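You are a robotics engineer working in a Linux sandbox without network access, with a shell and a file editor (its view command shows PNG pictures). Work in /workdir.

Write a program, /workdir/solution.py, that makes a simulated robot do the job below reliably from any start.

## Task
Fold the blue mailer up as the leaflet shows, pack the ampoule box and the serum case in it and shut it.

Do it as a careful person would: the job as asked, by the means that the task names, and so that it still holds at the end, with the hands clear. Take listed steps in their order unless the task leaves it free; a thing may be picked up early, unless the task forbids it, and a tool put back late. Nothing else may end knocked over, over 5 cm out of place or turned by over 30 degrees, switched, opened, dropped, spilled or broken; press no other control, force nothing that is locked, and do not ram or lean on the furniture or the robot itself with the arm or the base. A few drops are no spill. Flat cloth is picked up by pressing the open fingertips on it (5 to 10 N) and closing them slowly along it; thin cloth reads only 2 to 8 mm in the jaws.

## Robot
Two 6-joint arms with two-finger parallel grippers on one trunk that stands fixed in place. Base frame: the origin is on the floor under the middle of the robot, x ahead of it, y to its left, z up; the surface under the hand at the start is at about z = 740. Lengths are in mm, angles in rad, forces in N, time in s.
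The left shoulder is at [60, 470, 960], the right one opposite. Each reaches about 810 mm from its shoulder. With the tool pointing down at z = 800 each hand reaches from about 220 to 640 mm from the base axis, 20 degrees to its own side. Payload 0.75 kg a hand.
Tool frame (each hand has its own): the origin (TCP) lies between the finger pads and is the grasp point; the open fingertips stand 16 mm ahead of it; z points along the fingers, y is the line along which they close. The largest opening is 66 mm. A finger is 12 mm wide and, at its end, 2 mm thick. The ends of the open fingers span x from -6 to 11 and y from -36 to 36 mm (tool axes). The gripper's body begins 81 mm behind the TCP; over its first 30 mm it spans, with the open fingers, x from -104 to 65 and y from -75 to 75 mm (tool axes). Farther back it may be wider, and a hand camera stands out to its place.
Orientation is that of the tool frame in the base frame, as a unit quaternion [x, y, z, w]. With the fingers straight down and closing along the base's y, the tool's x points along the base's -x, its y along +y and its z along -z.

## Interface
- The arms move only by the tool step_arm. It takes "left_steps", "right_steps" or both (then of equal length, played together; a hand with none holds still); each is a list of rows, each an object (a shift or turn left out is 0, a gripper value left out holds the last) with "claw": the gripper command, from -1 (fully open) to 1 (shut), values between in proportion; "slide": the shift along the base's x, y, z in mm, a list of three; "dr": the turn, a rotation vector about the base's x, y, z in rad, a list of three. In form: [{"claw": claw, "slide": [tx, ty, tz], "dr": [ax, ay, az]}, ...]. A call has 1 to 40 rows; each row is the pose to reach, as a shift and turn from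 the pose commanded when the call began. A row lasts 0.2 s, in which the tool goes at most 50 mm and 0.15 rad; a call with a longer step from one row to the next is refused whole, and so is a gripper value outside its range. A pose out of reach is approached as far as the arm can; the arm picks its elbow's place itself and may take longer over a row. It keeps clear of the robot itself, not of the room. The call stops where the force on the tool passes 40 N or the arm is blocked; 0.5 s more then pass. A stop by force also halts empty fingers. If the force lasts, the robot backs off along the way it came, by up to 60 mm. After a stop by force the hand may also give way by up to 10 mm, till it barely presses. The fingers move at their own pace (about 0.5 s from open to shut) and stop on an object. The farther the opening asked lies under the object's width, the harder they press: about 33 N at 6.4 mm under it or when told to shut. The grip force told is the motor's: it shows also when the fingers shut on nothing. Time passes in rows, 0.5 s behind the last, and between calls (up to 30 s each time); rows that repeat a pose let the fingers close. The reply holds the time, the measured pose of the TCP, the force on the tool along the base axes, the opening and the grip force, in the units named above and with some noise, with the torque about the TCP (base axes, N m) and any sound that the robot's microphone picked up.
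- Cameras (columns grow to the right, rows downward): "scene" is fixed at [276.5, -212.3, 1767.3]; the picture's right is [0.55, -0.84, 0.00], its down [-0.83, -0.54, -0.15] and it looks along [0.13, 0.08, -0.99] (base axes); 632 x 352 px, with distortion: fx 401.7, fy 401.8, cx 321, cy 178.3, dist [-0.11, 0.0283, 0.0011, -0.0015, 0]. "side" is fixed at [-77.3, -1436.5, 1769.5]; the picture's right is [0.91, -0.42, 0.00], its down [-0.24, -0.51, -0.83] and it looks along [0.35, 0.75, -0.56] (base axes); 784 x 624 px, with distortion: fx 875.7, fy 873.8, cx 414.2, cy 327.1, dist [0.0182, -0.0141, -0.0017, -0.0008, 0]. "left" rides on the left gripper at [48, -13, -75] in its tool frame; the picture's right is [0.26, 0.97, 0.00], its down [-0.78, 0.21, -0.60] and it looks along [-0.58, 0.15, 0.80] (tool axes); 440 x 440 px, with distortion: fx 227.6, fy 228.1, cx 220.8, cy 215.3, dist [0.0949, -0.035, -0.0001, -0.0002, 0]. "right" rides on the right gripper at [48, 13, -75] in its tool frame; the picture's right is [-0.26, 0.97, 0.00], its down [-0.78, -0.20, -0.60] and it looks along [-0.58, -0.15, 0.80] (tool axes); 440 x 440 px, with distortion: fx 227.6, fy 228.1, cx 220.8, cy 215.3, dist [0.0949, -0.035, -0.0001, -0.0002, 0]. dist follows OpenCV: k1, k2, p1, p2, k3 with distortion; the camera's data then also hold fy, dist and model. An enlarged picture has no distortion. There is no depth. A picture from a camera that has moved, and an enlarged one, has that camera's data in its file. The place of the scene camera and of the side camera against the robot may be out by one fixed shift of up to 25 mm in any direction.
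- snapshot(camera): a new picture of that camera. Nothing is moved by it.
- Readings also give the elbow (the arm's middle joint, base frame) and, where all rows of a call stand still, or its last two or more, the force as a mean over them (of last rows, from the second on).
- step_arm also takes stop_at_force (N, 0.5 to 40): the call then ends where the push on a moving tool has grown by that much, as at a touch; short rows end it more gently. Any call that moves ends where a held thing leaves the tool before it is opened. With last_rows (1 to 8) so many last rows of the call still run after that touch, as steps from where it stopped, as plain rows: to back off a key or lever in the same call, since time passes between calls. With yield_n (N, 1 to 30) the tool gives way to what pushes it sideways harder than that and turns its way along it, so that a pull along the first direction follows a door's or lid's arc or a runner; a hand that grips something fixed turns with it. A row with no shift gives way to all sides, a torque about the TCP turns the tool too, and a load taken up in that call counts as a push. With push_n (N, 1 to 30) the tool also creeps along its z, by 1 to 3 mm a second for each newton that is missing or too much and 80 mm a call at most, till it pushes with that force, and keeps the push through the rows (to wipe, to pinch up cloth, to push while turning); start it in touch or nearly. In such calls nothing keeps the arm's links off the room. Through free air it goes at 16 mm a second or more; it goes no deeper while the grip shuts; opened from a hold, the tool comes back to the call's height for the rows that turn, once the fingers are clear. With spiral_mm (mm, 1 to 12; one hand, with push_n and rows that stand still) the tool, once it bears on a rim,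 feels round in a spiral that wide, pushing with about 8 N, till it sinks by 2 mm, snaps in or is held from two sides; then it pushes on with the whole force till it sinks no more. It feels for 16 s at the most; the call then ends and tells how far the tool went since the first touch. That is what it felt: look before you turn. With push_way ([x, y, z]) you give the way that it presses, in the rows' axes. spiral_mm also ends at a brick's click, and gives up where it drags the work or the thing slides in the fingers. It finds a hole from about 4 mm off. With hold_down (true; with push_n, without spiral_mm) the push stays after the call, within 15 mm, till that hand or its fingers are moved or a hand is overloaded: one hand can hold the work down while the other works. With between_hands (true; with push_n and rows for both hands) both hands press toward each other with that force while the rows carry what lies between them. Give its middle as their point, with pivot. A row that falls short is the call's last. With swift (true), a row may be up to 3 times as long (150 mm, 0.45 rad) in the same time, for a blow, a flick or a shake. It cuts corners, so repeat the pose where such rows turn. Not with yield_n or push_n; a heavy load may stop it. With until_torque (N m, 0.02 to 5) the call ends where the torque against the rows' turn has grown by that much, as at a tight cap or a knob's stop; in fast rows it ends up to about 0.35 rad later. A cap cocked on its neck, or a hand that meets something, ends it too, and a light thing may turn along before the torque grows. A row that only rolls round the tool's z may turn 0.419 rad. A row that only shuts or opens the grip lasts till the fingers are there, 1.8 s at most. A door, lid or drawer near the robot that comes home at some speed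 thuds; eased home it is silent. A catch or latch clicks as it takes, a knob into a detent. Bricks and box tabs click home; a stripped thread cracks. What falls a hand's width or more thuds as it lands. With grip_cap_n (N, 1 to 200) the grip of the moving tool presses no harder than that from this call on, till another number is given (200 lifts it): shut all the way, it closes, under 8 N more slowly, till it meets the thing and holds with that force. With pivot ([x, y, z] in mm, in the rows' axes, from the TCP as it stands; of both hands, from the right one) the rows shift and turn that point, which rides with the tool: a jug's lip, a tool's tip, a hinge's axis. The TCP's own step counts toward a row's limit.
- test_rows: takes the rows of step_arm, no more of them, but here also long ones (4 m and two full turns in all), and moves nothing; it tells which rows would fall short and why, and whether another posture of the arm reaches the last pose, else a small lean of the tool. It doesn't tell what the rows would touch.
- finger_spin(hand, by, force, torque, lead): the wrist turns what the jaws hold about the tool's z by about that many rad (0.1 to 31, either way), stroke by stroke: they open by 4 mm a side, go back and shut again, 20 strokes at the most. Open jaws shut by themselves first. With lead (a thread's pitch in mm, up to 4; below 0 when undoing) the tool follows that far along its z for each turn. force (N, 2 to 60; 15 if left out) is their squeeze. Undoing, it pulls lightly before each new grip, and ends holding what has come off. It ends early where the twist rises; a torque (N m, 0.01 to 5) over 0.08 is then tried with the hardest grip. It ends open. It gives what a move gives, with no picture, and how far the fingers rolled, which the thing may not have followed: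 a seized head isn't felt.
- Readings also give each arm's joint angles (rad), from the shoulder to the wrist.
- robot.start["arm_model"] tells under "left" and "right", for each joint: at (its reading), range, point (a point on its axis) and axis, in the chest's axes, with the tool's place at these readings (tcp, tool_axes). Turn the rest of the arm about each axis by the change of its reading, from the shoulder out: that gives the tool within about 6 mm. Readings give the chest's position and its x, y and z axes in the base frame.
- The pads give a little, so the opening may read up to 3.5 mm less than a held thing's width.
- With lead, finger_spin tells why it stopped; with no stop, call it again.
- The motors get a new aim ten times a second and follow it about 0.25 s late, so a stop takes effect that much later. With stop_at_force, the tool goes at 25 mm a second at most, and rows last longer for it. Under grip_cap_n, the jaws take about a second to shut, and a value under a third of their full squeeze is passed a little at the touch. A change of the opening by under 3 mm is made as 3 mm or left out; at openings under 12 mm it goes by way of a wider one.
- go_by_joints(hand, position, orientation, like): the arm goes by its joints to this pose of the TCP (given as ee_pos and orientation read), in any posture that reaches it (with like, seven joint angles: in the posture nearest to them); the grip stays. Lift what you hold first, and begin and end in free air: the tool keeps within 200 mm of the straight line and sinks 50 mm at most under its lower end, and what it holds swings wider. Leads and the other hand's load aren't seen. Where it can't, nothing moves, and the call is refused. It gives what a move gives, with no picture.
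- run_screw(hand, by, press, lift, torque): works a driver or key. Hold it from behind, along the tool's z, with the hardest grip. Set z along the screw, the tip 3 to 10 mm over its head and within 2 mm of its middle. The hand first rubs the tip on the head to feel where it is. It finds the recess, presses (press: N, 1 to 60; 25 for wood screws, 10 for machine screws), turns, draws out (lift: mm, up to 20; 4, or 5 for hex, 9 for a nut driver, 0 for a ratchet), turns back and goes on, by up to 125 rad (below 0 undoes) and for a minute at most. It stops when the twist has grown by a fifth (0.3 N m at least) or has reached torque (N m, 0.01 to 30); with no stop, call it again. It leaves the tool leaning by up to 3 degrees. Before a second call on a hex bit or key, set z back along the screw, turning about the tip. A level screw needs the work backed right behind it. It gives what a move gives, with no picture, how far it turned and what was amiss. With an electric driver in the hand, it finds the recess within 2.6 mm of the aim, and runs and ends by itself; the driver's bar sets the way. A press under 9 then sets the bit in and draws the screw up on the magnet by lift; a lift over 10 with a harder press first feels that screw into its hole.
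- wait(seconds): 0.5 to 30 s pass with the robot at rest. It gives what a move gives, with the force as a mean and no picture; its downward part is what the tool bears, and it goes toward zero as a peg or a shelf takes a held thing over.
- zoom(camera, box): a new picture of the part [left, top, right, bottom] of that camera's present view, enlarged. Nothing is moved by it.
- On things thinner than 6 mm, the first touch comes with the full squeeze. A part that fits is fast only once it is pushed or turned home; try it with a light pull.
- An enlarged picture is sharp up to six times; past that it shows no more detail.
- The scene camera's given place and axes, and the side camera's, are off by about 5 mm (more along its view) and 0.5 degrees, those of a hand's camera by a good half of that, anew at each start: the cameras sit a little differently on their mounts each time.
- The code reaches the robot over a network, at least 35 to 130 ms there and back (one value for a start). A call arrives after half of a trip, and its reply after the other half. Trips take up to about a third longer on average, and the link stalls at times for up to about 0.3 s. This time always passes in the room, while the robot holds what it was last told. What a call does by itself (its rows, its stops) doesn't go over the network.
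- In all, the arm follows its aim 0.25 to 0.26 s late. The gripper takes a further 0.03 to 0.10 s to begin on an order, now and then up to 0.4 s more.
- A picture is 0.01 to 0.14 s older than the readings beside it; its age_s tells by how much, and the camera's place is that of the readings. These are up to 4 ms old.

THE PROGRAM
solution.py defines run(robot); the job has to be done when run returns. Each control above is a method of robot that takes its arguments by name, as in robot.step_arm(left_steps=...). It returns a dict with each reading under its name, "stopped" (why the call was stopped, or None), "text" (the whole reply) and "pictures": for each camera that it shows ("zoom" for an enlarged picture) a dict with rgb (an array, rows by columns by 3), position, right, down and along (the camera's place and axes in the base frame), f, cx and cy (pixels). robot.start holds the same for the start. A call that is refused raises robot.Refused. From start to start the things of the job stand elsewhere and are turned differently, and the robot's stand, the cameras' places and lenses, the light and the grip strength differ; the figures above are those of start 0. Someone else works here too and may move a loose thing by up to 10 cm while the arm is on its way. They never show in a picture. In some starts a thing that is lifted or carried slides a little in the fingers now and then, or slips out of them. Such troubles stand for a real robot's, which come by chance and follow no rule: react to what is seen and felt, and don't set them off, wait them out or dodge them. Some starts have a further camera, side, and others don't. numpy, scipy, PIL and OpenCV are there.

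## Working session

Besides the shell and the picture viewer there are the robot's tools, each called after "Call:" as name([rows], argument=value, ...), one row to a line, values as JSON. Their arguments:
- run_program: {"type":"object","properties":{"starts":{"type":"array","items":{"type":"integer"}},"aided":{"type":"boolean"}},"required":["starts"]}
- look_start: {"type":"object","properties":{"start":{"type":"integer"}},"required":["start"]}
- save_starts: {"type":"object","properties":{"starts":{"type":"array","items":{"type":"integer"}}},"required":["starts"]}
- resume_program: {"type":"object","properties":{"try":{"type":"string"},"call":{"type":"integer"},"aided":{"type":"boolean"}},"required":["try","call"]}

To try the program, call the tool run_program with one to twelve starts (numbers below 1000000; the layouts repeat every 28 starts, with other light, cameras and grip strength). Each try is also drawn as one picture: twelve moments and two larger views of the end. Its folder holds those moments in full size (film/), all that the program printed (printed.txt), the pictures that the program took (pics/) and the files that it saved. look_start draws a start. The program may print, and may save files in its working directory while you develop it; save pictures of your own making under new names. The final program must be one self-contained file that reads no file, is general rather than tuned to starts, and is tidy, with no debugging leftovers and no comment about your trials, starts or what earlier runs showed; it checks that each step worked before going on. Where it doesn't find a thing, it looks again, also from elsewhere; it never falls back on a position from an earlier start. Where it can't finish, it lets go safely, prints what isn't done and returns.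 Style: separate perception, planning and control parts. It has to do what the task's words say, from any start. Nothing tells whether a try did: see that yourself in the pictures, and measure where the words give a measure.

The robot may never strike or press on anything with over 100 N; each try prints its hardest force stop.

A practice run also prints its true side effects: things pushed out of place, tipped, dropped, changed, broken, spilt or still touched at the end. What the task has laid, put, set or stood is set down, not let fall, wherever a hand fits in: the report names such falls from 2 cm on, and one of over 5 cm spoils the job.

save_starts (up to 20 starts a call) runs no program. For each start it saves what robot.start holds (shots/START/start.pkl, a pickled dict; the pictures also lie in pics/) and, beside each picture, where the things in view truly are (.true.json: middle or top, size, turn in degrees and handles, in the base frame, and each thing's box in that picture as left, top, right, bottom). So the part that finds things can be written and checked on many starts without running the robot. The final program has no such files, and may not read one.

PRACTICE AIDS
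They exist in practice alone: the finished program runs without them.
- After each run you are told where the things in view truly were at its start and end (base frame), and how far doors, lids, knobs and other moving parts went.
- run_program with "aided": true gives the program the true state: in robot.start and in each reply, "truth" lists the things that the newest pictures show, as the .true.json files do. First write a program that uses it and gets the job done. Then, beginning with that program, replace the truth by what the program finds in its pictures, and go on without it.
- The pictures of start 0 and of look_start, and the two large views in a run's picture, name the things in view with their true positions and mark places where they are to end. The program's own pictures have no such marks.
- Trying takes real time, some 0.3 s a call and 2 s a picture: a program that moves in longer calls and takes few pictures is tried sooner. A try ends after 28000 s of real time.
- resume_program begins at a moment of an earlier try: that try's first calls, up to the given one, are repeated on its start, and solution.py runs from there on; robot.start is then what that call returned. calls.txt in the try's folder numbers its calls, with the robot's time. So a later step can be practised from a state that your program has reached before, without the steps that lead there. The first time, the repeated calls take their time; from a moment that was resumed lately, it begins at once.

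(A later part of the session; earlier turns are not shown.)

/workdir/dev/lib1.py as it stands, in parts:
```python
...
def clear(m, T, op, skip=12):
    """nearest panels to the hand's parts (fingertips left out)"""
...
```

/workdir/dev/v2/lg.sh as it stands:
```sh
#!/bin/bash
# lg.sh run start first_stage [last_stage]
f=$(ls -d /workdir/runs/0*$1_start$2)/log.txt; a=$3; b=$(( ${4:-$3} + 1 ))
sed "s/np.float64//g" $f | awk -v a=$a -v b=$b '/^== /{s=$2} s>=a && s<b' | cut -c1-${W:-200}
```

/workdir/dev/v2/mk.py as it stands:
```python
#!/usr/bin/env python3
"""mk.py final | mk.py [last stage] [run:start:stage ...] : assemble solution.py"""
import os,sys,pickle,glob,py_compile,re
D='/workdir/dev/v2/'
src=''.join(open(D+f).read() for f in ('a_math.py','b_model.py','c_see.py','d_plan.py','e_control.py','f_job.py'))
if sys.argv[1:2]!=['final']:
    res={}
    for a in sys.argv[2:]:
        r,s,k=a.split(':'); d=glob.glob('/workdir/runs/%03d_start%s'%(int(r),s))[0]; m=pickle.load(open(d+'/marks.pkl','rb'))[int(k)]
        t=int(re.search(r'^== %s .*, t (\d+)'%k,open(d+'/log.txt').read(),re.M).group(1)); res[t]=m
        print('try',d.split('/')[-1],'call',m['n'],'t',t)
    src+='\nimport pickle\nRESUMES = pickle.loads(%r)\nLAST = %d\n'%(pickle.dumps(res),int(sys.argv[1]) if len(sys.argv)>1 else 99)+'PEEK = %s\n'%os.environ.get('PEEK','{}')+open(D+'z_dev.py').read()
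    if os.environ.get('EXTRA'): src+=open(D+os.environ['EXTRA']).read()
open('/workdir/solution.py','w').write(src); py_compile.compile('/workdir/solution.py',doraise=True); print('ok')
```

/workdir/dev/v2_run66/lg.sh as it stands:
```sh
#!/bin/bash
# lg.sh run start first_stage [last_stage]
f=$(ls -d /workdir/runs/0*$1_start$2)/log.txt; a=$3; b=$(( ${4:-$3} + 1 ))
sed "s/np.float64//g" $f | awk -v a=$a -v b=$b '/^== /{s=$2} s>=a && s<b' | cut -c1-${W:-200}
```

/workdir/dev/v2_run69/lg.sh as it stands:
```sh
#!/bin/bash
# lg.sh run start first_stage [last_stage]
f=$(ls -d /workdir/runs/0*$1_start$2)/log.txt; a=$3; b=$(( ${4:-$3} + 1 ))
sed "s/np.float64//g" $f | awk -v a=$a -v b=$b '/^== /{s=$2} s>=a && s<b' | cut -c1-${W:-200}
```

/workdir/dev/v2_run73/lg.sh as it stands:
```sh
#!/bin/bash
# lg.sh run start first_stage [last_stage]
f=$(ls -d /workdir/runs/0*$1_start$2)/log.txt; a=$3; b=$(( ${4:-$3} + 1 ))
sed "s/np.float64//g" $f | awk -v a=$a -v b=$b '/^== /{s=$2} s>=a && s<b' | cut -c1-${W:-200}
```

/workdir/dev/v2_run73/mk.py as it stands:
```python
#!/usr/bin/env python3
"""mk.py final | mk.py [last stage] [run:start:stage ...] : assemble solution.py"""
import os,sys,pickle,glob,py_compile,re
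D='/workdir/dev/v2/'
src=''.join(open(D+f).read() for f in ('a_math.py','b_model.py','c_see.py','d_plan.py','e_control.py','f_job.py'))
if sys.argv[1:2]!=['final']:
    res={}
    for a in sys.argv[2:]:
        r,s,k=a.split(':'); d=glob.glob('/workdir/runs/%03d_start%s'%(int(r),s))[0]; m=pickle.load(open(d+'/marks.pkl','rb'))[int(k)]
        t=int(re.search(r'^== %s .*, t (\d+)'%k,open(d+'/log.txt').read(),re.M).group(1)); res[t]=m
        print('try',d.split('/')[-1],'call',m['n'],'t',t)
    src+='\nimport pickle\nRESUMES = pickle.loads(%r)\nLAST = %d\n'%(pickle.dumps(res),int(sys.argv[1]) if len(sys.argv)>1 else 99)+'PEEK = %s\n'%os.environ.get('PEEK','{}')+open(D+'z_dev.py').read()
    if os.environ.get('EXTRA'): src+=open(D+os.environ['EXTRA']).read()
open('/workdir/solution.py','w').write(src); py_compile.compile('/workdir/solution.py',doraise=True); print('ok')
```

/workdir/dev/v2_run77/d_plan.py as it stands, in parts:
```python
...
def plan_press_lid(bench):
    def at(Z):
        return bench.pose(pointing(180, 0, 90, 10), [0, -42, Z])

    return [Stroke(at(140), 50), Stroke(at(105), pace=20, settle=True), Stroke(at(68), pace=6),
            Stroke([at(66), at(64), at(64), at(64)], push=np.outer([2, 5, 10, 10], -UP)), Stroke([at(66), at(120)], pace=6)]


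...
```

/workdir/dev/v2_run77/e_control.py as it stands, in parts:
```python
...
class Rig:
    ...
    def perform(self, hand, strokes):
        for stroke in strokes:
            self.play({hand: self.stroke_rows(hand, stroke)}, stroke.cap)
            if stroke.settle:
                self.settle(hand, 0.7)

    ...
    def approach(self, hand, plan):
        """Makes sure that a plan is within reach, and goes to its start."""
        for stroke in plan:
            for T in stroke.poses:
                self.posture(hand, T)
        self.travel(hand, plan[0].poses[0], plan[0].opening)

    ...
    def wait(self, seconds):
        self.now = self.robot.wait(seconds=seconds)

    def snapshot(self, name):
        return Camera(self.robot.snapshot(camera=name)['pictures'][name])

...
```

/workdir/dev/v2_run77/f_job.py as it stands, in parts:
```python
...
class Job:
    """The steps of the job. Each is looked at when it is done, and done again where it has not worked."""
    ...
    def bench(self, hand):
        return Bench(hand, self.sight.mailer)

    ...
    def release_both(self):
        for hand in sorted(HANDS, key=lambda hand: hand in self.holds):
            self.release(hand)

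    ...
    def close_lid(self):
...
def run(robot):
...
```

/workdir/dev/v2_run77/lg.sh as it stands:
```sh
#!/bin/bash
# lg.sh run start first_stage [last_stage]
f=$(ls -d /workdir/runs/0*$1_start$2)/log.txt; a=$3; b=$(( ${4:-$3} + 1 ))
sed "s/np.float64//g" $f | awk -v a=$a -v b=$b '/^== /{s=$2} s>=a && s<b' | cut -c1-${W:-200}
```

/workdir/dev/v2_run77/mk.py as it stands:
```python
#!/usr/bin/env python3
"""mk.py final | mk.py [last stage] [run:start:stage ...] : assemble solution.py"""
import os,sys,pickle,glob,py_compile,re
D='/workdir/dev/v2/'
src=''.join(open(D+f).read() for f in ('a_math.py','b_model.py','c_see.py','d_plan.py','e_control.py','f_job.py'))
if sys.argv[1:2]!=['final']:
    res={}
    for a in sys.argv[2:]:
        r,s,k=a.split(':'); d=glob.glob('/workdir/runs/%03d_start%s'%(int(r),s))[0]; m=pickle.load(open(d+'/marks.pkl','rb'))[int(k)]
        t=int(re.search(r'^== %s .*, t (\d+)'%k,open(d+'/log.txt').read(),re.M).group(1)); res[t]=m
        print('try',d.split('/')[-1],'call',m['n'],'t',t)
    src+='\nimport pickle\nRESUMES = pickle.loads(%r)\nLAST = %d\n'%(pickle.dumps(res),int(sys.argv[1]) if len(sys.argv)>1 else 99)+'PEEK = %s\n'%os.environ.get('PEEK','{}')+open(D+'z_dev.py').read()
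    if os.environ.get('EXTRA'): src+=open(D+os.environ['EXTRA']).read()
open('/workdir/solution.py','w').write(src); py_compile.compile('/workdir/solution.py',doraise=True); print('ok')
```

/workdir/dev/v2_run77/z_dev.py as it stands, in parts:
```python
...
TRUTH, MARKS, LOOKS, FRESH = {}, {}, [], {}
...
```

```bash
cd /workdir/dev/v2; for s in 14 15 16 18 19 20 21 22 23 24 25; do echo "--- $s"; W=260 ./lg.sh 77 $s 0 12 | awk '/^== /{st=$2} /STOPPED|WITHDRAW|out of reach|glance|None/{print st": "$0}' | grep -v "WITHDRAW it did not\|WITHDRAW stopped" | sed 's/(the readings are from after the//; s/the force on the tool passed its limit//' | cut -c1-200; done; ls /workdir/runs/077_start19/
```

```text
--- 14
1:  45  ampoule box [460.  138.5 749. ] 146 None
1:  47  ampoule box [459.  139.5 749. ] 146 None
1:  51  ampoule box [457. 138. 749.] 145 None
1:  54  ampoule box [457. 138. 749.] 145 None
1:  58 grip 49.9 held (array([4. , 0.5, 9.2]), '0') None
1:  60 grip 49.9 held (array([4. , 0.5, 9.2]), '0') None
1:  62 grip 49.9 held (array([4.1, 0.5, 9.3]), '0') None
1:  64 grip 49.9 held (array([4. , 0.5, 9.3]), '0') None
1:  66 grip 49.9 held (array([4. , 0.5, 9.2]), '0') None
1:  74  ampoule box [554.5 251.  749. ] 45 None
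1:  76  serum case [ 394. -491.  749.] 44 None
8:  434 WITHDRAW the mailer has moved
8:    STOPPED call 455 stopped in row 13 (left hand):  at 40 N  [-3.1, 3.0, 4.5] [-2.6, -0.8, 4.9] ['act', 'g', 'work', 'perform']
9:  521  ampoule box [554.  251.5 749. ] 46 None
9:  524  ampoule box [553.  249.5 749. ] 46 None
9:  527  ampoule box [553.  249.5 749. ] 46 None
9:  531 grip 49.9 held (array([ 5.4, -0.8,  8.8]), '0') None
9:  533 grip 49.9 held (array([ 5.3, -0.8,  8.9]), '0') None
9:  535 grip 49.9 held (array([ 5.2, -0.8,  9.1]), '0') None
9:  538 grip 49.9 held (array([ 5.1, -0.8,  9.1]), '0') None
9:  540 grip 49.9 held (array([ 5.2, -0.8,  9.1]), '0') None
9:  547  ampoule box [385.4 -33.7 752. ] -2 None
9:  561  ampoule box [387.9 -22.  752. ] -4 None
9:  573  ampoule box [388.2 -18.1 752. ] -8 None
9:  584  ampoule box [388.1 -17.3 752. ] -6 None
10:  592  serum case [ 393. -491.  749.] 45 None
10:  595  serum case [ 395. -489.  749.] 46 None
10:  598  serum case [ 395.  -488.5  749. ] 46 None
10:  602 grip 49.9 held (array([5.1, 0.9, 9.1]), '0') None
10:  604 grip 49.9 held (array([5.2, 0.9, 9.2]), '0') None
10:  607 grip 49.9 held (array([5.1, 0.9, 9.5]), '0') None
10:  610 grip 49.9 held (array([4.9, 0.9, 9.6]), '1') None
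10:  612 grip 49.9 held (array([5. , 0.9, 9.4]), '1') None
10:  619  serum case [382. -84. 752.] -2 None
--- 15
1:  45  ampoule box [495.  124.5 749. ] 124 None
1:  47  ampoule box [495. 125. 749.] 125 None
1:  51  ampoule box [494. 122. 749.] 122 None
1:  54  ampoule box [494.5 122.5 749. ] 122 None
1:  58 grip 50.4 held (array([ 5.5, -0.9,  9.1]), '0') None
1:  60 grip 50.4 held (array([ 5.5, -0.9,  9.1]), '0') None
1:  62 grip 50.4 held (array([ 5.5, -0.9,  9.1]), '0') None
1:  64 grip 50.4 held (array([ 5.5, -0.9,  9.1]), '0') None
1:  66 grip 50.4 held (array([ 5.5, -0.9,  9.1]), '0') None
1:  74  ampoule box [557.  250.5 749. ] 44 None
1:  76  serum case [ 341. -503.  749.] -5 None
4:    STOPPED call 258 stopped in row 7 (left hand):  at 40 N   [-0.2, 1.0, 4.5] [0.9, 0.3, 1.4] ['act', 'g', 'work', 'perform']
9:  565  ampoule box [557.  250.5 749. ] 45 None
9:  569  ampoule box [555.5 247.5 749. ] 44 None
9:  572  ampoule box [555.5 247.5 749. ] 44 None
9:  576 grip 50.4 held (array([4.6, 0.5, 9. ]), '0') None
9:  578 grip 50.4 held (array([4.6, 0.5, 9.1]), '0') None
9:  580 grip 50.4 held (array([4.6, 0.5, 9.1]), '0') None
9:  583 grip 50.4 held (array([4.6, 0.5, 9. ]), '0') None
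9:  585 grip 50.4 held (array([4.6, 0.5, 9. ]), '0') None
9:  592  ampoule box [388.9 -28.9 752. ] -2 None
9:  606  ampoule box [391.8 -14.2 752. ] -5 None
10:  614  serum case [ 341. -503.  749.] -7 None
10:  617  serum case [ 341.5 -501.   749. ] -6 None
10:  620  serum case [ 341.5 -501.5  749. ] -7 None
10:  624 grip 50.0 held (array([2.8, 1.4, 9.6]), '0') None
10:  626 grip 50.0 held (array([2.8, 1.4, 9.6]), '1') None
10:  629 grip 50.0 held (array([ 0.5,  1.4, 18.6]), '1') None
10:  632 grip 50.0 held (array([ 0.1,  1.4, 19.1]), '1') None
10:  634 grip 50.0 held (array([ 0.2,  1.4, 18.9]), '1') None
10:  641  serum case [387.3 -81.8 752. ] -3 None
--- 16
1:  45  ampoule box [319. 173. 749.] 66 None
1:  47  ampoule box [319.  172.5 749. ] 66 None
1:  51  ampoule box [319.  175.5 749. ] 65 None
1:  54  ampoule box [319.5 175.5 749. ] 65 None
1:  58 grip 49.9 held (array([2.9, 1.3, 9.8]), '0') None
1:  60 grip 49.9 held (array([2.9, 1.3, 9.7]), '0') None
1:  62 grip 49.9 held (array([2.8, 1.3, 9.8]), '0') None
1:  64 grip 49.9 held (array([2.8, 1.3, 9.8]), '0') None
1:  66 grip 49.9 held (array([2.8, 1.3, 9.7]), '0') None
1:  74  ampoule box [421. 215. 749.] -74 None
1:  76  ampoule box [550. 251. 749.] 44 None
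1:  79  ampoule box [550.  248.5 749. ] 45 None
1:  82  ampoule box [550.5 248.5 749. ] 45 None
1:  86 grip 49.9 held (array([ 5.1,  0.9, 10. ]), '0') None
1:  88 grip 49.9 held (array([ 5.1,  0.9, 10. ]), '0') None
1:  90 grip 49.9 held (array([ 5.1,  0.9, 10. ]), '0') None
1:  92 grip 49.9 held (array([ 5.1,  0.9, 10. ]), '1') None
1:  94 grip 49.9 held (array([ 5.1,  0.9, 10. ]), '0') None
1:  102  ampoule box [554. 250. 749.] 44 None
1:  104  serum case [ 372. -451.  749.] 164 None
4:    STOPPED call 286 stopped in row 7 (left hand):  at 40 N   [-2.6, 3.5, 4.5] [4.2, 5.4, 3.3] ['act', 'g', 'work', 'perform']
9:  567  ampoule box [554. 250. 749.] 44 None
9:  570  ampoule box [553.  247.5 749. ] 45 None
9:  573  ampoule box [553.5 247.5 749. ] 45 None
9:  577 grip 49.9 held (array([4.4, 1.2, 9.9]), '0') None
9:  579 grip 49.9 held (array([4.5, 1.2, 9.9]), '1') None
9:  581 grip 49.9 held (array([ 4.3,  1.2, 10.1]), '0') None
9:  584 grip 49.9 held (array([ 4.3,  1.2, 10.1]), '0') None
9:  586 grip 49.9 held (array([ 4.3,  1.2, 10.1]), '0') None
9:  593  ampoule box [384.4 -33.8 752. ] 0 None
9:  607  ampoule box [386.7 -20.6 752. ] -2 None
10:  615  serum case [ 372. -449.  749.] 165 None
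10:  618  serum case [ 372.  -451.5  749. ] 162 None
10:  621  serum case [ 372. -451.  749.] 162 None
10:  625 grip 49.9 held (array([3.2, 0.1, 9.6]), '0') None
10:  627 grip 49.9 held (array([3.2, 0.1, 9.7]), '1') None
10:  630 grip 49.9 held (array([3.1, 0.1, 9.9]), '0') None
10:  633 grip 49.9 held (array([ 2.6,  0.1, 10.8]), '1') None
10:  635 grip 49.9 held (array([ 2.9,  0.1, 10.5]), '1') None
10:  642  serum case [388.7 -84.6 752. ] -1 None
--- 18
1:  45  ampoule box [491. 137. 749.] 118 None
1:  47  ampoule box [491. 136. 749.] 117 None
1:  51  ampoule box [490.  134.5 749. ] 114 None
1:  54  ampoule box [489.5 134.5 749. ] 114 None
1:  58 grip 50.4 held (array([ 5.5, -0.9,  8.7]), '0') None
1:  60 grip 50.4 held (array([ 5.4, -0.9,  8.9]), '0') None
1:  62 grip 50.4 held (array([ 5.4, -0.9,  9. ]), '0') None
1:  64 grip 50.4 held (array([ 5.4, -0.9,  9. ]), '0') None
1:  66 grip 50.4 held (array([ 5.5, -0.9,  8.8]), '1') None
1:  74  ampoule box [558. 250. 749.] 46 None
1:  76  serum case [ 394. -464.  749.] 39 None
7:  430 WITHDRAW the mailer has moved
7:  444 glance sh 0.71
9:  513  ampoule box [558. 250. 749.] 46 None
9:  516  ampoule box [555.5 247.  749. ] 46 None
9:  519  ampoule box [617. 290. 749.] 45 None
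9:  519 WITHDRAW the ampoule box has moved
9:  549  ampoule box [615. 291. 749.] 45 None
9:  553  ampoule box [616.5 290.5 749. ] 46 None
9:  556  ampoule box [616.5 290.  749. ] 46 None
9:  560 grip 50.4 held (array([5.5, 1.8, 7.9]), '0') None
9:  562 grip 50.4 held (array([5.5, 1.8, 7.9]), '0') None
9:  564 grip 50.4 held (array([5.4, 1.8, 8.2]), '1') None
9:  567 grip 50.4 held (array([5.4, 1.8, 8.2]), '0') None
9:  569 grip 50.4 held (array([5.4, 1.8, 8.2]), '0') None
9:  576  ampoule box [386.7 -28.8 752. ] -2 None
9:  576 WITHDRAW the left hand has no free way
9:  594  ampoule box [391.  -17.2 752. ] -4 None
10:  604  serum case [ 396. -463.  749.] 38 None
10:  607  serum case [ 392.  -462.5  749. ] 38 None
10:  610  serum case [ 392.5 -462.   749. ] 38 None
10:  614 grip 49.9 held (array([ 2.6, -1.4,  8.5]), '0') None
10:  616 grip 49.9 held (array([ 2.5, -1.4,  8.6]), '0') None
10:  618 grip 49.9 held (array([ 1.4, -1.4, 12.9]), '0') None
10:  621 grip 49.9 held (array([ 1. , -1.4, 13.2]), '0') None
10:  623 grip 49.9 held (array([ 1.1, -1.4, 13. ]), '1') None
10:  630  serum case [386.8 -85.  752. ] -1 None
--- 19
1:  45  ampoule box [341.  181.5 749. ] 44 None
1:  47  ampoule box [341.5 181.  749. ] 47 None
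1:  51  ampoule box [342.5 181.  749. ] 46 None
1:  54  ampoule box [342.5 181.  749. ] 46 None
1:  58 grip 50.2 held (array([ 4.5,  1.6, 10.3]), '0') None
1:  60 grip 50.2 held (array([ 4.5,  1.6, 10.4]), '0') None
1:  62 grip 50.2 held (array([ 4.5,  1.6, 10.4]), '0') None
1:  64 grip 50.2 held (array([ 4.5,  1.6, 10.3]), '0') None
1:  66 grip 50.2 held (array([ 4.5,  1.6, 10.3]), '0') None
1:  74  ampoule box [555. 251. 749.] 46 None
1:  76  serum case [ 423. -455.  749.] 160 None
9:  508  ampoule box [555. 251. 749.] 46 None
9:  511  ampoule box [552.5 248.  749. ] 45 None
9:  514  ampoule box [552.5 248.  749. ] 45 None
9:  518 grip 50.2 held (array([ 4.5, -0.3,  9. ]), '0') None
9:  520 grip 50.2 held (array([ 4.5, -0.3,  9. ]), '1') None
9:  522 grip 50.2 held (array([ 4.4, -0.3,  9.1]), '0') None
9:  525 grip 50.2 held (array([ 4.4, -0.3,  9. ]), '0') None
9:  527 grip 50.2 held (array([ 4.4, -0.3,  9. ]), '0') None
9:  534  ampoule box [389.9 -38.7 752. ] -1 None
9:  548  ampoule box [391.8 -23.7 752. ] -3 None
10:  556  serum case [ 424.5 -455.   749. ] 160 None
10:  559  serum case [ 420.5 -455.   749. ] 159 None
10:  562  serum case [ 420.5 -455.   749. ] 159 None
10:  566 grip 49.9 held (array([ 1.4, -0.4,  9.1]), '0') None
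10:  568 grip 49.9 held (array([ 1.3, -0.4,  9.5]), '0') None
10:  571 grip 49.9 held (array([ 1. , -0.4,  9.8]), '1') None
10:  574 grip 49.9 held (array([ 0.5, -0.4, 10.6]), '0') None
10:  576 grip 49.9 held (array([ 0.6, -0.4, 10.7]), '1') None
10:  583  serum case [387.5 -87.9 752. ] -0 None
--- 20
1:  45  ampoule box [496.5  92.  749. ] 158 None
1:  47  ampoule box [495.  92. 749.] 160 None
1:  52  ampoule box [495.  89. 749.] 160 None
1:  55  ampoule box [494.5  90.  749. ] 160 None
1:  59 grip 50.0 held (array([ 3. , -1.4, 12.2]), '0') None
1:  61 grip 50.0 held (array([ 2.9, -1.4, 12.3]), '1') None
1:  63 grip 50.0 held (array([ 2.9, -1.4, 12.3]), '1') None
1:  65 grip 50.0 held (array([ 2.9, -1.4, 12.3]), '0') None
1:  67 grip 50.0 held (array([ 2.9, -1.4, 12.2]), '0') None
1:  75  ampoule box [559. 251. 749.] 46 None
1:  77  serum case [ 339. -448.  749.] 20 None
8:  445 WITHDRAW the mailer has moved
9:  507  ampoule box [559.  250.5 749. ] 48 None
9:  510  ampoule box [557.5 248.  749. ] 46 None
9:  513  ampoule box [557. 248. 749.] 46 None
9:  517 grip 50.1 held (array([ 4.4, -0. , 11.6]), '0') None
9:  519 grip 50.0 held (array([ 4.4, -0. , 11.5]), '1') None
9:  521 grip 50.0 held (array([ 4.4, -0. , 11.6]), '0') None
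9:  524 grip 50.0 held (array([ 4.4, -0. , 11.5]), '0') None
9:  526 grip 50.0 held (array([ 4.4, -0. , 11.5]), '0') None
9:  533  ampoule box [394.3 -31.2 752. ] -0 None
9:  547  ampoule box [397.3 -17.2 752. ] -6 None
10:  555  serum case [ 339. -448.  749.] 24 None
10:  558  serum case [ 338.  -448.5  749. ] 23 None
10:  561  serum case [ 338.5 -448.   749. ] 22 None
10:  565 grip 49.8 held (array([ 3.1,  0.2, 10.8]), '0') None
10:  567 grip 49.8 held (array([ 3. ,  0.2, 10.8]), '0') None
10:  570 grip 49.8 held (array([ 2.4,  0.2, 11.9]), '1') None
10:  573 grip 49.8 held (array([ 2. ,  0.2, 12.4]), '1') None
10:  575 grip 49.8 held (array([ 2. ,  0.2, 12.2]), '0') None
10:  582  serum case [391.9 -85.3 752. ] 0 None
--- 21
1:  45  ampoule box [491. 152. 749.] 89 None
1:  47  ampoule box [491.  152.5 749. ] 90 None
1:  51  ampoule box [489.5 149.5 749. ] 90 None
1:  54  ampoule box [487.   67.5 749. ] 90 None
1:  54 WITHDRAW the ampoule box has moved
1:  61  ampoule box [490.  70. 749.] 88 None
1:  63  ampoule box [489.5  69.5 749. ] 88 None
1:  66  ampoule box [487.   67.5 749. ] 90 None
1:  69  ampoule box [487.  68. 749.] 90 None
1:  73 grip 50.2 held (array([ 4.5, -1. ,  9.6]), '0') None
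1:  75 grip 50.2 held (array([ 4.5, -1. ,  9.6]), '0') None
1:  77 grip 50.2 held (array([ 4.5, -1. ,  9.6]), '0') None
1:  79 grip 50.2 held (array([ 4.5, -1. ,  9.6]), '0') None
1:  81 grip 50.2 held (array([ 4.5, -1. ,  9.6]), '0') None
1:  89  ampoule box [555. 248. 749.] 44 None
1:  91  serum case [ 271.5 -497.   749. ] 35 None
7:  421 glance sh 0.61
7:  421 WITHDRAW the mailer has moved
7:  468 glance sh 0.54
7:  468 WITHDRAW the mailer is not clearly seen
7:  484 glance sh 0.56
9:  553  ampoule box [556. 249. 749.] 46 None
9:  556  ampoule box [555. 247. 749.] 45 None
9:  559  ampoule box [554.5 246.5 749. ] 44 None
9:  563 grip 50.2 held (array([ 5. , -0.4, 10.2]), '0') None
9:  565 grip 50.6 held (array([ 5. , -0.4, 10.2]), '0') None
9:  567 grip 50.6 held (array([ 5. , -0.4, 10.2]), '0') None
9:  570 grip 50.6 held (array([ 5. , -0.4, 10.3]), '0') None
9:  572 grip 50.6 held (array([ 5. , -0.4, 10.2]), '0') None
9:  579  ampoule box [392. -30. 752.] -4 None
9:  593  ampoule box [397.1 -12.9 752. ] -6 None
10:  601  serum case [ 272. -497.  749.] 36 None
10:  604  serum case [ 271.  -496.5  749. ] 34 None
10:  607  serum case [ 271.  -496.5  749. ] 36 None
10:  611 grip 49.9 held (array([ 4.4, -0.1, 10. ]), '0') None
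10:  613 grip 49.9 held (array([ 4.4, -0.1, 10.4]), '0') None
10:  615 grip 49.9 held (array([ 4. , -0.1, 11.1]), '1') None
10:  618 grip 49.9 held (array([ 3.8, -0.1, 11.6]), '1') None
10:  620 grip 49.9 held (array([ 3.7, -0.1, 11.8]), '0') None
10:  627  serum case [386.3 -80.4 752. ] -4 None
--- 22
1:  45  ampoule box [336. 212. 749.] 128 None
1:  47  ampoule box [335.5 212.  749. ] 130 None
1:  51  ampoule box [335.  212.5 749. ] 130 None
1:  54  ampoule box [335.5 212.5 749. ] 130 None
1:  58 grip 50.6 held (array([ 4.2,  1. , 10.7]), '0') None
1:  60 grip 50.2 held (array([ 4.2,  1. , 10.6]), '0') None
1:  62 grip 50.2 held (array([ 4.1,  1. , 10.7]), '0') None
1:  64 grip 50.2 held (array([ 4.1,  1. , 10.7]), '0') None
1:  66 grip 50.2 held (array([ 4.1,  1. , 10.7]), '0') None
1:  74  ampoule box [553. 249. 749.] 46 None
1:  76  serum case [ 362.5 -471.   749. ] 12 None
4:    STOPPED call 274 stopped in row 7 (left hand):  at 40 N   [1.2, -0.1, 2.1] [0.5, -0.4, 0.7] ['act', 'g', 'work', 'perform']
9:  606  ampoule box [553. 250. 749.] 44 None
9:  609  ampoule box [554.  247.5 749. ] 45 None
9:  612  ampoule box [554. 247. 749.] 45 None
9:  616 grip 50.2 held (array([ 3.9, -1.1, 10.3]), '0') None
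9:  618 grip 50.2 held (array([ 3.9, -1.1, 10.5]), '1') None
9:  620 grip 50.2 held (array([ 3.8, -1.1, 10.6]), '0') None
9:  623 grip 50.2 held (array([ 3.9, -1.1, 10.4]), '0') None
9:  625 grip 50.2 held (array([ 3.9, -1.1, 10.4]), '0') None
9:  632  ampoule box [390.9 -35.2 752. ] 0 None
9:  646  ampoule box [394.6 -19.7 752. ] -4 None
10:  654  serum case [ 365. -472.  749.] 12 None
10:  657  serum case [ 362. -470.  749.] 14 None
10:  660  serum case [ 362.  -470.5  749. ] 14 None
10:  664 grip 50.2 held (array([ 3.4,  0.6, 11.1]), '0') None
10:  666 grip 50.2 held (array([ 3.4,  0.6, 11.2]), '0') None
10:  669 grip 50.2 held (array([ 3.2,  0.6, 11.7]), '1') None
10:  672 grip 50.2 held (array([ 2.9,  0.6, 11.8]), '1') None
10:  674 grip 50.2 held (array([ 2.9,  0.6, 12. ]), '0') None
10:  681  serum case [389.1 -84.9 752. ] -2 None
--- 23
1:  45  ampoule box [430.5 163.  749. ] 140 None
1:  47  ampoule box [431. 163. 749.] 140 None
1:  51  ampoule box [429.5 162.  749. ] 140 None
1:  54  ampoule box [429. 162. 749.] 140 None
1:  58 grip 50.4 held (array([1.3, 1.3, 8.9]), '0') None
1:  60 grip 50.4 held (array([1.3, 1.3, 9.1]), '0') None
1:  62 grip 50.4 held (array([1.2, 1.3, 9.1]), '0') None
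1:  64 grip 50.4 held (array([1.2, 1.3, 9.2]), '0') None
1:  66 grip 50.4 held (array([1.2, 1.3, 9.1]), '0') None
1:  74  ampoule box [558.5 251.  749. ] 45 None
1:  76  serum case [ 382. -480.  749.] 88 None
4:    STOPPED call 272 stopped in row 7 (left hand):  at 40 N   [-2.7, 2.1, 3.1] [0.0, 0.3, 1.1] ['act', 'g', 'work', 'perform']
7:  481 WITHDRAW the mailer has moved
8:    STOPPED call 583 stopped in row 8 (left hand):  at 40 N   [-4.9, 7.6, -0.7] [-0.8, -0.9, -5.1] ['seat', 'g', 'work', 'perform']
9:  632  ampoule box [558. 251. 749.] 45 None
9:  635  ampoule box [556.  247.5 749. ] 46 None
9:  638  ampoule box [555.  247.5 749. ] 46 None
9:  642 grip 50.6 held (array([ 4.1,  1.5, 10.1]), '0') None
9:  644 grip 50.6 held (array([ 4. ,  1.5, 10.4]), '0') None
9:  646 grip 50.6 held (array([ 3.9,  1.5, 10.7]), '0') None
9:  649 grip 50.6 held (array([ 4. ,  1.5, 10.4]), '1') None
9:  651 grip 50.6 held (array([ 4. ,  1.5, 10.5]), '1') None
9:  658  ampoule box [392.3 -37.5 752. ] -3 None
9:  672  ampoule box [397.2 -20.9 752. ] 174 None
9:  684  ampoule box [396.8 -16.5 752. ] -7 None
10:  692  serum case [ 381.5 -479.5  749. ] 88 None
10:  695  serum case [ 382.5 -476.5  749. ] 89 None
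10:  698  serum case [ 381.5 -477.   749. ] 88 None
10:  702 grip 50.2 held (array([ 4.1,  2.3, 11.6]), '0') None
10:  704 grip 50.1 held (array([ 4.1,  2.3, 11.7]), '1') None
10:  707 grip 50.1 held (array([ 3.9,  2.3, 12. ]), '1') None
10:  710 grip 50.1 held (array([ 3.3,  2.3, 12.9]), '2') None
10:  712 grip 50.1 held (array([ 3.3,  2.3, 12.8]), '0') None
10:  719  serum case [389. -81. 752.] -4 None
11:  794 WITHDRAW the mailer is not clearly seen
--- 24
1:  45  ampoule box [519.5 229.5 749. ] 37 None
1:  47  ampoule box [520.5 228.  749. ] 38 None
1:  51  ampoule box [519.5 227.  749. ] 33 None
1:  54  ampoule box [520.5 227.  749. ] 33 None
1:  58 grip 50.1 held (array([ 3.2, -1.3, 10.4]), '0') None
1:  60 grip 50.1 held (array([ 3.1, -1.3, 10.6]), '0') None
1:  62 grip 50.1 held (array([ 3.1, -1.3, 10.6]), '0') None
1:  64 grip 50.1 held (array([ 3.2, -1.3, 10.6]), '0') None
1:  66 grip 50.1 held (array([ 3.2, -1.3, 10.5]), '0') None
1:  74  ampoule box [555. 250. 749.] 44 None
1:  76  serum case [ 546.  -456.5  749. ] 121 None
7:  372 WITHDRAW the mailer is not clearly seen
8:  446 WITHDRAW the mailer has moved
9:  522  ampoule box [554. 250. 749.] 46 None
9:  525  ampoule box [554.5 246.  749. ] 45 None
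9:  528  ampoule box [555.5 246.  749. ] 46 None
9:  532 grip 50.1 held (array([ 3.3, -2.3, 11.1]), '0') None
9:  534 grip 50.1 held (array([ 3. , -2.3, 11.6]), '1') None
9:  536 grip 50.1 held (array([ 2.8, -2.3, 11.9]), '0') None
9:  539 grip 50.1 held (array([ 3. , -2.3, 11.6]), '0') None
9:  541 grip 50.1 held (array([ 3. , -2.3, 11.7]), '0') None
9:  548  ampoule box [384.2 -31.1 752. ] -2 None
9:  562  ampoule box [387.6 -12.4 752. ] -6 None
10:  570  serum case [ 546. -456.  749.] 118 None
10:  573  serum case [ 544.5 -454.5  749. ] 120 None
10:  576  serum case [ 544.  -453.5  749. ] 121 None
10:  580 grip 49.9 held (array([ 5.3, -0.1,  8.2]), '0') None
10:  582 grip 49.9 held (array([ 5.4, -0.1,  8.3]), '0') None
10:  584 grip 49.9 held (array([ 5.1, -0.1,  8.6]), '0') None
10:  587 grip 49.9 held (array([ 4.9, -0.1,  8.8]), '0') None
10:  589 grip 49.9 held (array([ 5. , -0.1,  8.6]), '1') None
10:  596  serum case [384.9 -79.5 752. ] -2 None
--- 25
1:  45  ampoule box [312. 205. 749.] 127 None
1:  47  ampoule box [313.5 204.  749. ] 125 None
1:  51  ampoule box [309.5 206.  749. ] 128 None
1:  54  ampoule box [309.5 206.  749. ] 128 None
1:  58 grip 49.9 held (array([ 1.6,  0.5, 10.1]), '0') None
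1:  60 grip 49.9 held (array([ 1.6,  0.5, 10.1]), '1') None
1:  62 grip 49.9 held (array([ 1.4,  0.5, 10.2]), '0') None
1:  64 grip 49.9 held (array([ 1.4,  0.5, 10.2]), '0') None
1:  66 grip 49.9 held (array([ 1.5,  0.5, 10.2]), '1') None
1:  74  ampoule box [554. 250. 749.] 44 None
1:  76  serum case [ 406. -508.  749.] 20 None
4:    STOPPED call 288 stopped in row 7 (left hand):  at 40 N   [-0.1, 2.1, 4.0] [1.6, 2.1, 1.3] ['act', 'g', 'work', 'perform']
8:  508 WITHDRAW the mailer has moved
9:  586  ampoule box [554. 250. 749.] 44 None
9:  589  ampoule box [552.5 247.5 749. ] 45 None
9:  592  ampoule box [553.  247.5 749. ] 45 None
9:  596 grip 50.2 held (array([ 4.1,  0.4, 10.1]), '0') None
9:  598 grip 50.2 held (array([ 4.1,  0.4, 10.1]), '0') None
9:  600 grip 50.2 held (array([ 4.1,  0.4, 10.1]), '0') None
9:  603 grip 50.2 held (array([ 4.1,  0.4, 10.1]), '0') None
9:  605 grip 50.2 held (array([ 4.1,  0.4, 10.1]), '0') None
9:  612  ampoule box [385.4 -29.9 752. ] -3 None
9:  626  ampoule box [391.3 -15.6 752. ] -6 None
10:  634  serum case [ 407. -508.  749.] 20 None
10:  637  serum case [ 404.5 -505.   749. ] 21 None
10:  640  serum case [ 404. -504.  749.] 21 None
10:  644 grip 49.9 held (array([ 3. ,  0.5, 10.3]), '0') None
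10:  646 grip 49.9 held (array([ 3. ,  0.5, 10.3]), '0') None
10:  648 grip 49.9 held (array([ 2.9,  0.5, 10.7]), '0') None
10:  651 grip 49.9 held (array([ 2.6,  0.5, 11.1]), '1') None
10:  653 grip 49.9 held (array([ 2.5,  0.5, 11.1]), '0') None
10:  660  serum case [381.1 -80.4 752. ] -4 None
calls.txt
film
film.png
log.txt
looks.pkl
marks.pkl
pics
printed.txt
solution.py
strokes.txt
```

```bash
cd /workdir/dev/v2
cat show.py | head -20 | cut -c1-200; ls /workdir/runs/077_start19/pics | tail -12; tail -42 /workdir/runs/077_start19/calls.txt | cut -c1-60 | tr '\n' ';'
```

```text
"""show.py run call [call..] : the logged views of the looks nearest to those calls, with the fitted model's borders"""
import pickle,glob,sys
exec(''.join(open('/workdir/dev/v2/'+f).read() for f in ('a_math.py','b_model.py','c_see.py')))
def load(run): return pickle.load(open(glob.glob("/workdir/runs/%03d_start%s"%(int(run.split(":")[0]),(run+":*").split(":")[1]))[0]+'/looks.pkl','rb'))
def rebuild(L):
    S=Sight(); S.grey,S.errors,S.mount=L['sight']; S.mailer=Mailer(*L['guess']); V=[]
    for name,png,T,K,dist,j in L['views']:
        c=Camera.__new__(Camera); c.rgb,c.T,c.K,c.dist=cv2.imdecode(png,1),T,K,dist; c.size=np.array(c.rgb.shape[1::-1]); V.append(View(name,c,S.grey[name],j))
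    return S,V
if __name__=='__main__':
    LL=load(sys.argv[1]); ims=[]
    for n in map(int,sys.argv[2:]):
        L=min(LL[::-1],key=lambda L:abs(L['n']-n)); S,V=rebuild(L)
        for v in V:
            im=np.ascontiguousarray(v.rgb.clip(0,255).astype(np.uint8)[:,:,::-1]); k=440/im.shape[0]; im=cv2.resize(im,None,fx=k,fy=k,interpolation=cv2.INTER_AREA)
            if 'fit' in L:
                for p in v.borders(Mailer(*L['fit']),S.eye(v))[2][::2]: cv2.circle(im,tuple(int(x) for x in np.round(p*k)),1,(0,0,255),-1)
            x=max(0,(im.shape[1]-480)//2); im=im[:,x:x+480]; im=np.pad(im,((0,0),(0,480-im.shape[1]),(0,0))); cv2.putText(im,str(L['n']),(5,20),0,.6,(0,255,255),2); ims.append(im)
    W=3 if len(ims)>4 else 2; ims+=[0*ims[0]]*(-len(ims)%W)
    cv2.imwrite('/workdir/tmp/a.png',np.vstack([np.hstack(ims[i:i+W]) for i in range(0,len(ims),W)]))
747_zoom.json
747_zoom.png
748_right.json
748_right.png
750_right.json
750_right.png
752_right.json
752_right.png
762_zoom.json
762_zoom.png
763_right.json
763_right.png
665 1452.2 s step_arm;666 1453.6 s step_arm;667 1457.0 s step_arm;668 1457.0 s zoom;669 1457.2 s snapshot;670 1459.6 s wait;671 1460.8 s step_arm;672 1460.9 s zoom;673 1461.0 s snapshot;674 1467.6 s step_arm;675 1469.0 s step_arm;676 1470.6 s step_arm;677 1477.0 s step_arm;678 1479.2 s step_arm;679 1480.4 s step_arm;680 1482.5 s step_arm;681 1486.3 s step_arm;682 1488.9 s step_arm;683 1490.1 s step_arm;684 1494.3 s step_arm;685 1499.0 s step_arm;686 1504.5 s wait;687 1507.1 s step_arm;688 1507.2 s zoom;689 1507.3 s snapshot;690 1511.3 s step_arm;691 1511.4 s snapshot;692 1517.3 s step_arm;693 1517.4 s snapshot;694 1524.5 s step_arm;695 1525.5 s step_arm;696 1527.5 s step_arm;697 1528.9 s step_arm;698 1531.9 s step_arm;699 1539.7 s step_arm;700 1545.3 s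 wait;701 1547.9 s step_arm;702 1547.9 s zoom;703 1548.0 s snapshot;704 1550.2 s go_by_joints;705 1552.9 s step_arm;706 1553.7 s go_by_joints;
```

```bash
cd /workdir/dev/v2; python3 - <<'E'
import cv2,numpy as np,subprocess
out=[]
for r,n in (('77:19',703),('77:25',784),('77:22',801)):
    subprocess.run(['python3','show.py',r,str(n)]); im=cv2.imread('/workdir/tmp/a.png'); out.append(im[:440,:960])
cv2.imwrite('/workdir/tmp/b.png',cv2.resize(np.vstack(out),None,fx=.85,fy=.85,interpolation=cv2.INTER_AREA))
E
```

```text
(no output)
```

View /workdir/tmp/b.png

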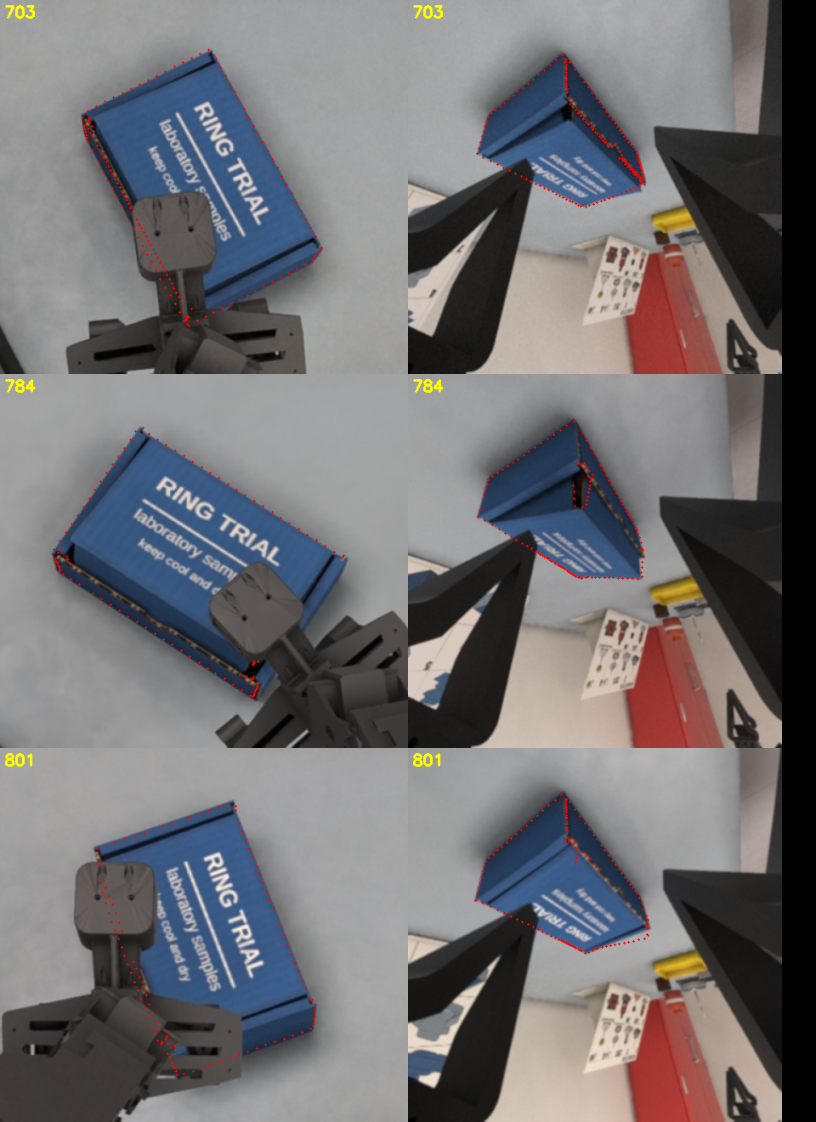

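```bash
cd /workdir/dev/v2; cat > x_lid.py <<'E'

def state(job, tag):
    FRESH.clear()
    for cam in ('scene', 'right', 'left'):
        if 'lid' in FRESH and 'tuck' in FRESH: break
        job.rig.robot.snapshot(camera=cam)
    print('   %-10s t %.0f' % (tag, SPY.t), {k: FRESH.get(k, {}).get('now') for k in ('lid', 'tuck', 'back', 'front', 'left wing', 'right wing')}); sys.stdout.flush()
def watch(job):
    state(job, 'off')
    for s in (3, 10, 20): job.rig.wait(s); state(job, 'waited')
def _shut(self):
    self.close_lid(); watch(self); self.release_both()
    for hold in (8, 30, 60):
        plan = plan_press_lid(self.bench('right')); self.rig.approach('right', plan); self.rig.perform('right', plan[1:-1]); state(self, 'pressed')
        for k in range(0, hold, 30): self.rig.wait(min(30, hold - k))
        state(self, 'held %d' % hold); self.rig.perform('right', plan[-1:]); watch(self)
Job.shut = _shut
E
EXTRA=x_lid.py ./mk.py 12 77:19:12; grep -n "def \|^class " c_see.py | sed -n 1,80p | tr '\n' ' ' | cut -c1-2500
```

```text
try 077_start19 call 670 t 1460
ok
8:class Camera: 11:    def __init__(self, pic): 18:    def pixels(self, seen): 29:    def project(self, pts, eye): 32:    def rays(self, px, eye): 36:    def box_round(self, pts, eye): 43:def on_plane(origin, rays, z): 47:def sample(image, px): 52:def blueness(rgb): 56:def table_colour(cams): 70:class View: 73:    def __init__(self, name, cam, grey, joints=None): 80:    def borders(self, mailer, eye, only=None): 103:    def match(self, px, normal, reach): 119:    def paints(self): 125:    def evidence(self, name): 135:class TableMap: 139:    def __init__(self, view, eye, z): 146:    def of(self, image): 149:    def cells(self, pts): 153:    def best(self, values): 158:def fit_borders(views, state, spread, reaches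, only=None): 162:    def relative(x): 189:def climb(value, x, steps, rounds=4): 202:class Silhouettes: 205:    def __init__(self, views, eyes, name, mailer, middle, radius=110): 218:    def cover(self, block): 227:    def value(self, block): 231:def crease_ways(name): 242:class Sight: 252:    def __init__(self): 258:    def joints(self, hand, readings, errors=None): 262:    def readings(self, hand, joints): 266:    def tool(self, hand, readings, errors=None): 270:    def eye(self, view, errors=None, mount=None): 277:    def search(self, view, mailer, reach=2000, turn=180): 294:    def calibrate(self, views): 296:        def split(x): 299:        def state(x): 311:    def refine(self, views, mailer, slack, give, reaches, only=None): 315:        def state(x): 323:    def score(self, views, mailer, only, reach=4): 332:    def settle(self, views, mailer, doubts): 343:    def doubt_misfits(self, views, fit): 348:    def regain(self, views, guess, doubts, table): 361:    def follow(self, views, guess, doubts, whole_table): 368:    def spot(self, views, name): 378:    def block(self, views, name, near): 384:            def block(x): 395:    def slid(self, load, before, now): 401:        def moved(x): 404:        def marks(image, x, blur): 412:        def mismatch(blur): 416:        def improved(x, cost, step): 426:class Fit: 429:    def __init__(self, mailer, error, counts): 432:    def share(self, names=NAMES): 436:    def amiss(self, *names): 440:    def sure(self, creases): 443:    def merit(self): 
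```

Call:
resume_program(try="077_start19", call=670, aided=true)

```text
start 19: the program ran to its end; ended at 1782 s after 72 calls; force stops 0; side effects: none; picture: runs/078_start19/film.png
truly, at the start (base frame, mm): blue mailer middle [337.0, -164.0, 741.0], turned -88.0 degrees; ampoule box middle [343.0, 179.0, 749.0], turned -134.0 degrees; blue mailer inside top [341.0, -164.0, 743.0], turned -88.0 degrees; serum case middle [422.0, -454.0, 749.0], turned 160.0 degrees; blue mailer left outer wall middle [332.0, -40.0, 741.0], turned to -0.0 degrees (shut 90.0, open 0.0); blue mailer left wall top middle [330.0, -6.0, 741.0], turned to 0.0 degrees (shut 90.0, open 0.0); blue mailer left front ear middle [244.0, -52.0, 741.0], turned to -0.0 degrees (shut 90.0, open 0.0); blue mailer left inner wall middle [329.0, 27.0, 741.0], turned to 0.0 degrees (shut 90.0, open 0.0); blue mailer left back ear middle [420.0, -44.0, 741.0], turned to 0.0 degrees (shut 90.0, open 0.0); blue mailer front wall middle [248.0, -168.0, 741.0], turned to 0.0 degrees (shut 90.0, open 0.0); blue mailer right wall top middle [343.0, -322.0, 741.0], turned to 0.0 degrees (shut 90.0, open 0.0); blue mailer back wall middle [427.0, -160.0, 741.0], turned to -0.0 degrees (shut 90.0, open 0.0); blue mailer right outer wall middle [342.0, -288.0, 741.0], turned to -0.0 degrees (shut 90.0, open 0.0); blue mailer right inner wall middle [345.0, -355.0, 741.0], turned to 0.0 degrees (shut 90.0, open 0.0); blue mailer right back ear middle [430.0, -276.0, 741.0], turned to 0.0 degrees (shut 90.0, open 0.0); blue mailer right front ear middle [254.0, -284.0, 741.0], turned to -0.0 degrees (shut 90.0, open 0.0)
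truly, at the end (base frame, mm): blue mailer middle [387.0, -62.0, 741.0], turned -91.0 degrees; ampoule box middle [396.0, -36.0, 752.0], turned 176.0 degrees; blue mailer inside top [391.0, -62.0, 743.0], turned -91.0 degrees; serum case middle [390.0, -90.0, 752.0], turned -4.0 degrees; scrap tray middle [360.0, 410.0, 755.0], turned -90.0 degrees; element middle [310.0, 555.0, 762.0], turned -90.0 degrees; clogged element middle [460.0, 560.0, 762.0], turned -90.0 degrees; blue mailer right wall top middle [385.0, -153.0, 802.0], turned to 92.8 degrees (shut 90.0, open 0.0); blue mailer right outer wall middle [385.0, -156.0, 772.0], turned to 89.6 degrees (shut 90.0, open 0.0); blue mailer right front ear middle [352.0, -152.0, 771.0], turned to 89.5 degrees (shut 90.0, open 0.0); blue mailer right inner wall middle [385.0, -149.0, 772.0], turned to 86.5 degrees (shut 90.0, open 0.0); blue mailer right lid wing middle [386.0, -144.0, 778.0], turned to 90.8 degrees (shut 90.0, open 0.0); blue mailer right back ear middle [417.0, -153.0, 770.0], turned to 89.5 degrees (shut 90.0, open 0.0); blue mailer lid middle [387.0, -62.0, 800.0], turned to 91.4 degrees (shut 90.0, open 0.0); blue mailer front wall middle [328.0, -61.0, 772.0], turned to 89.5 degrees (shut 90.0, open 0.0); blue mailer tuck flap middle [331.0, -61.0, 771.0], turned to 88.2 degrees (shut 90.0, open 0.0)
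truly, parts that move: blue mailer left outer wall turns from 90 (shut) to 0 (open) degrees: -0 at the start, -2.1 to 90.4 on the way, 89.6 at the end; blue mailer left wall top turns from 90 (shut) to 0 (open) degrees: 0 at the start, -0.2 to 99.2 on the way, 91.8 at the end; blue mailer left front ear turns from 90 (shut) to 0 (open) degrees: -0 at the start, -0.8 to 144.8 on the way, 89.5 at the end; blue mailer left inner wall turns from 90 (shut) to 0 (open) degrees: 0 at the start, 0 to 110.9 on the way, 87.5 at the end; blue mailer left back ear turns from 90 (shut) to 0 (open) degrees: 0 at the start, -1.1 to 144.1 on the way, 89.6 at the end; blue mailer front wall turns from 90 (shut) to 0 (open) degrees: 0 at the start, 0 to 134.6 on the way, 89.5 at the end; blue mailer right wall top turns from 90 (shut) to 0 (open) degrees: 0 at the start, 0 to 95.1 on the way, 92.8 at the end; blue mailer back wall turns from 90 (shut) to 0 (open) degrees: -0 at the start, -0 to 90.6 on the way, 90.3 at the end
   waited     t 1772 {'lid': 91.4, 'tuck': 88.2, 'back': None, 'front': 89.5, 'left wing': 134.7, 'right wing': 90.8}
The mailer is folded, packed and shut.
 739 WITHDRAW it did not come out right
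end call 742 t 1782 cpu 4
```

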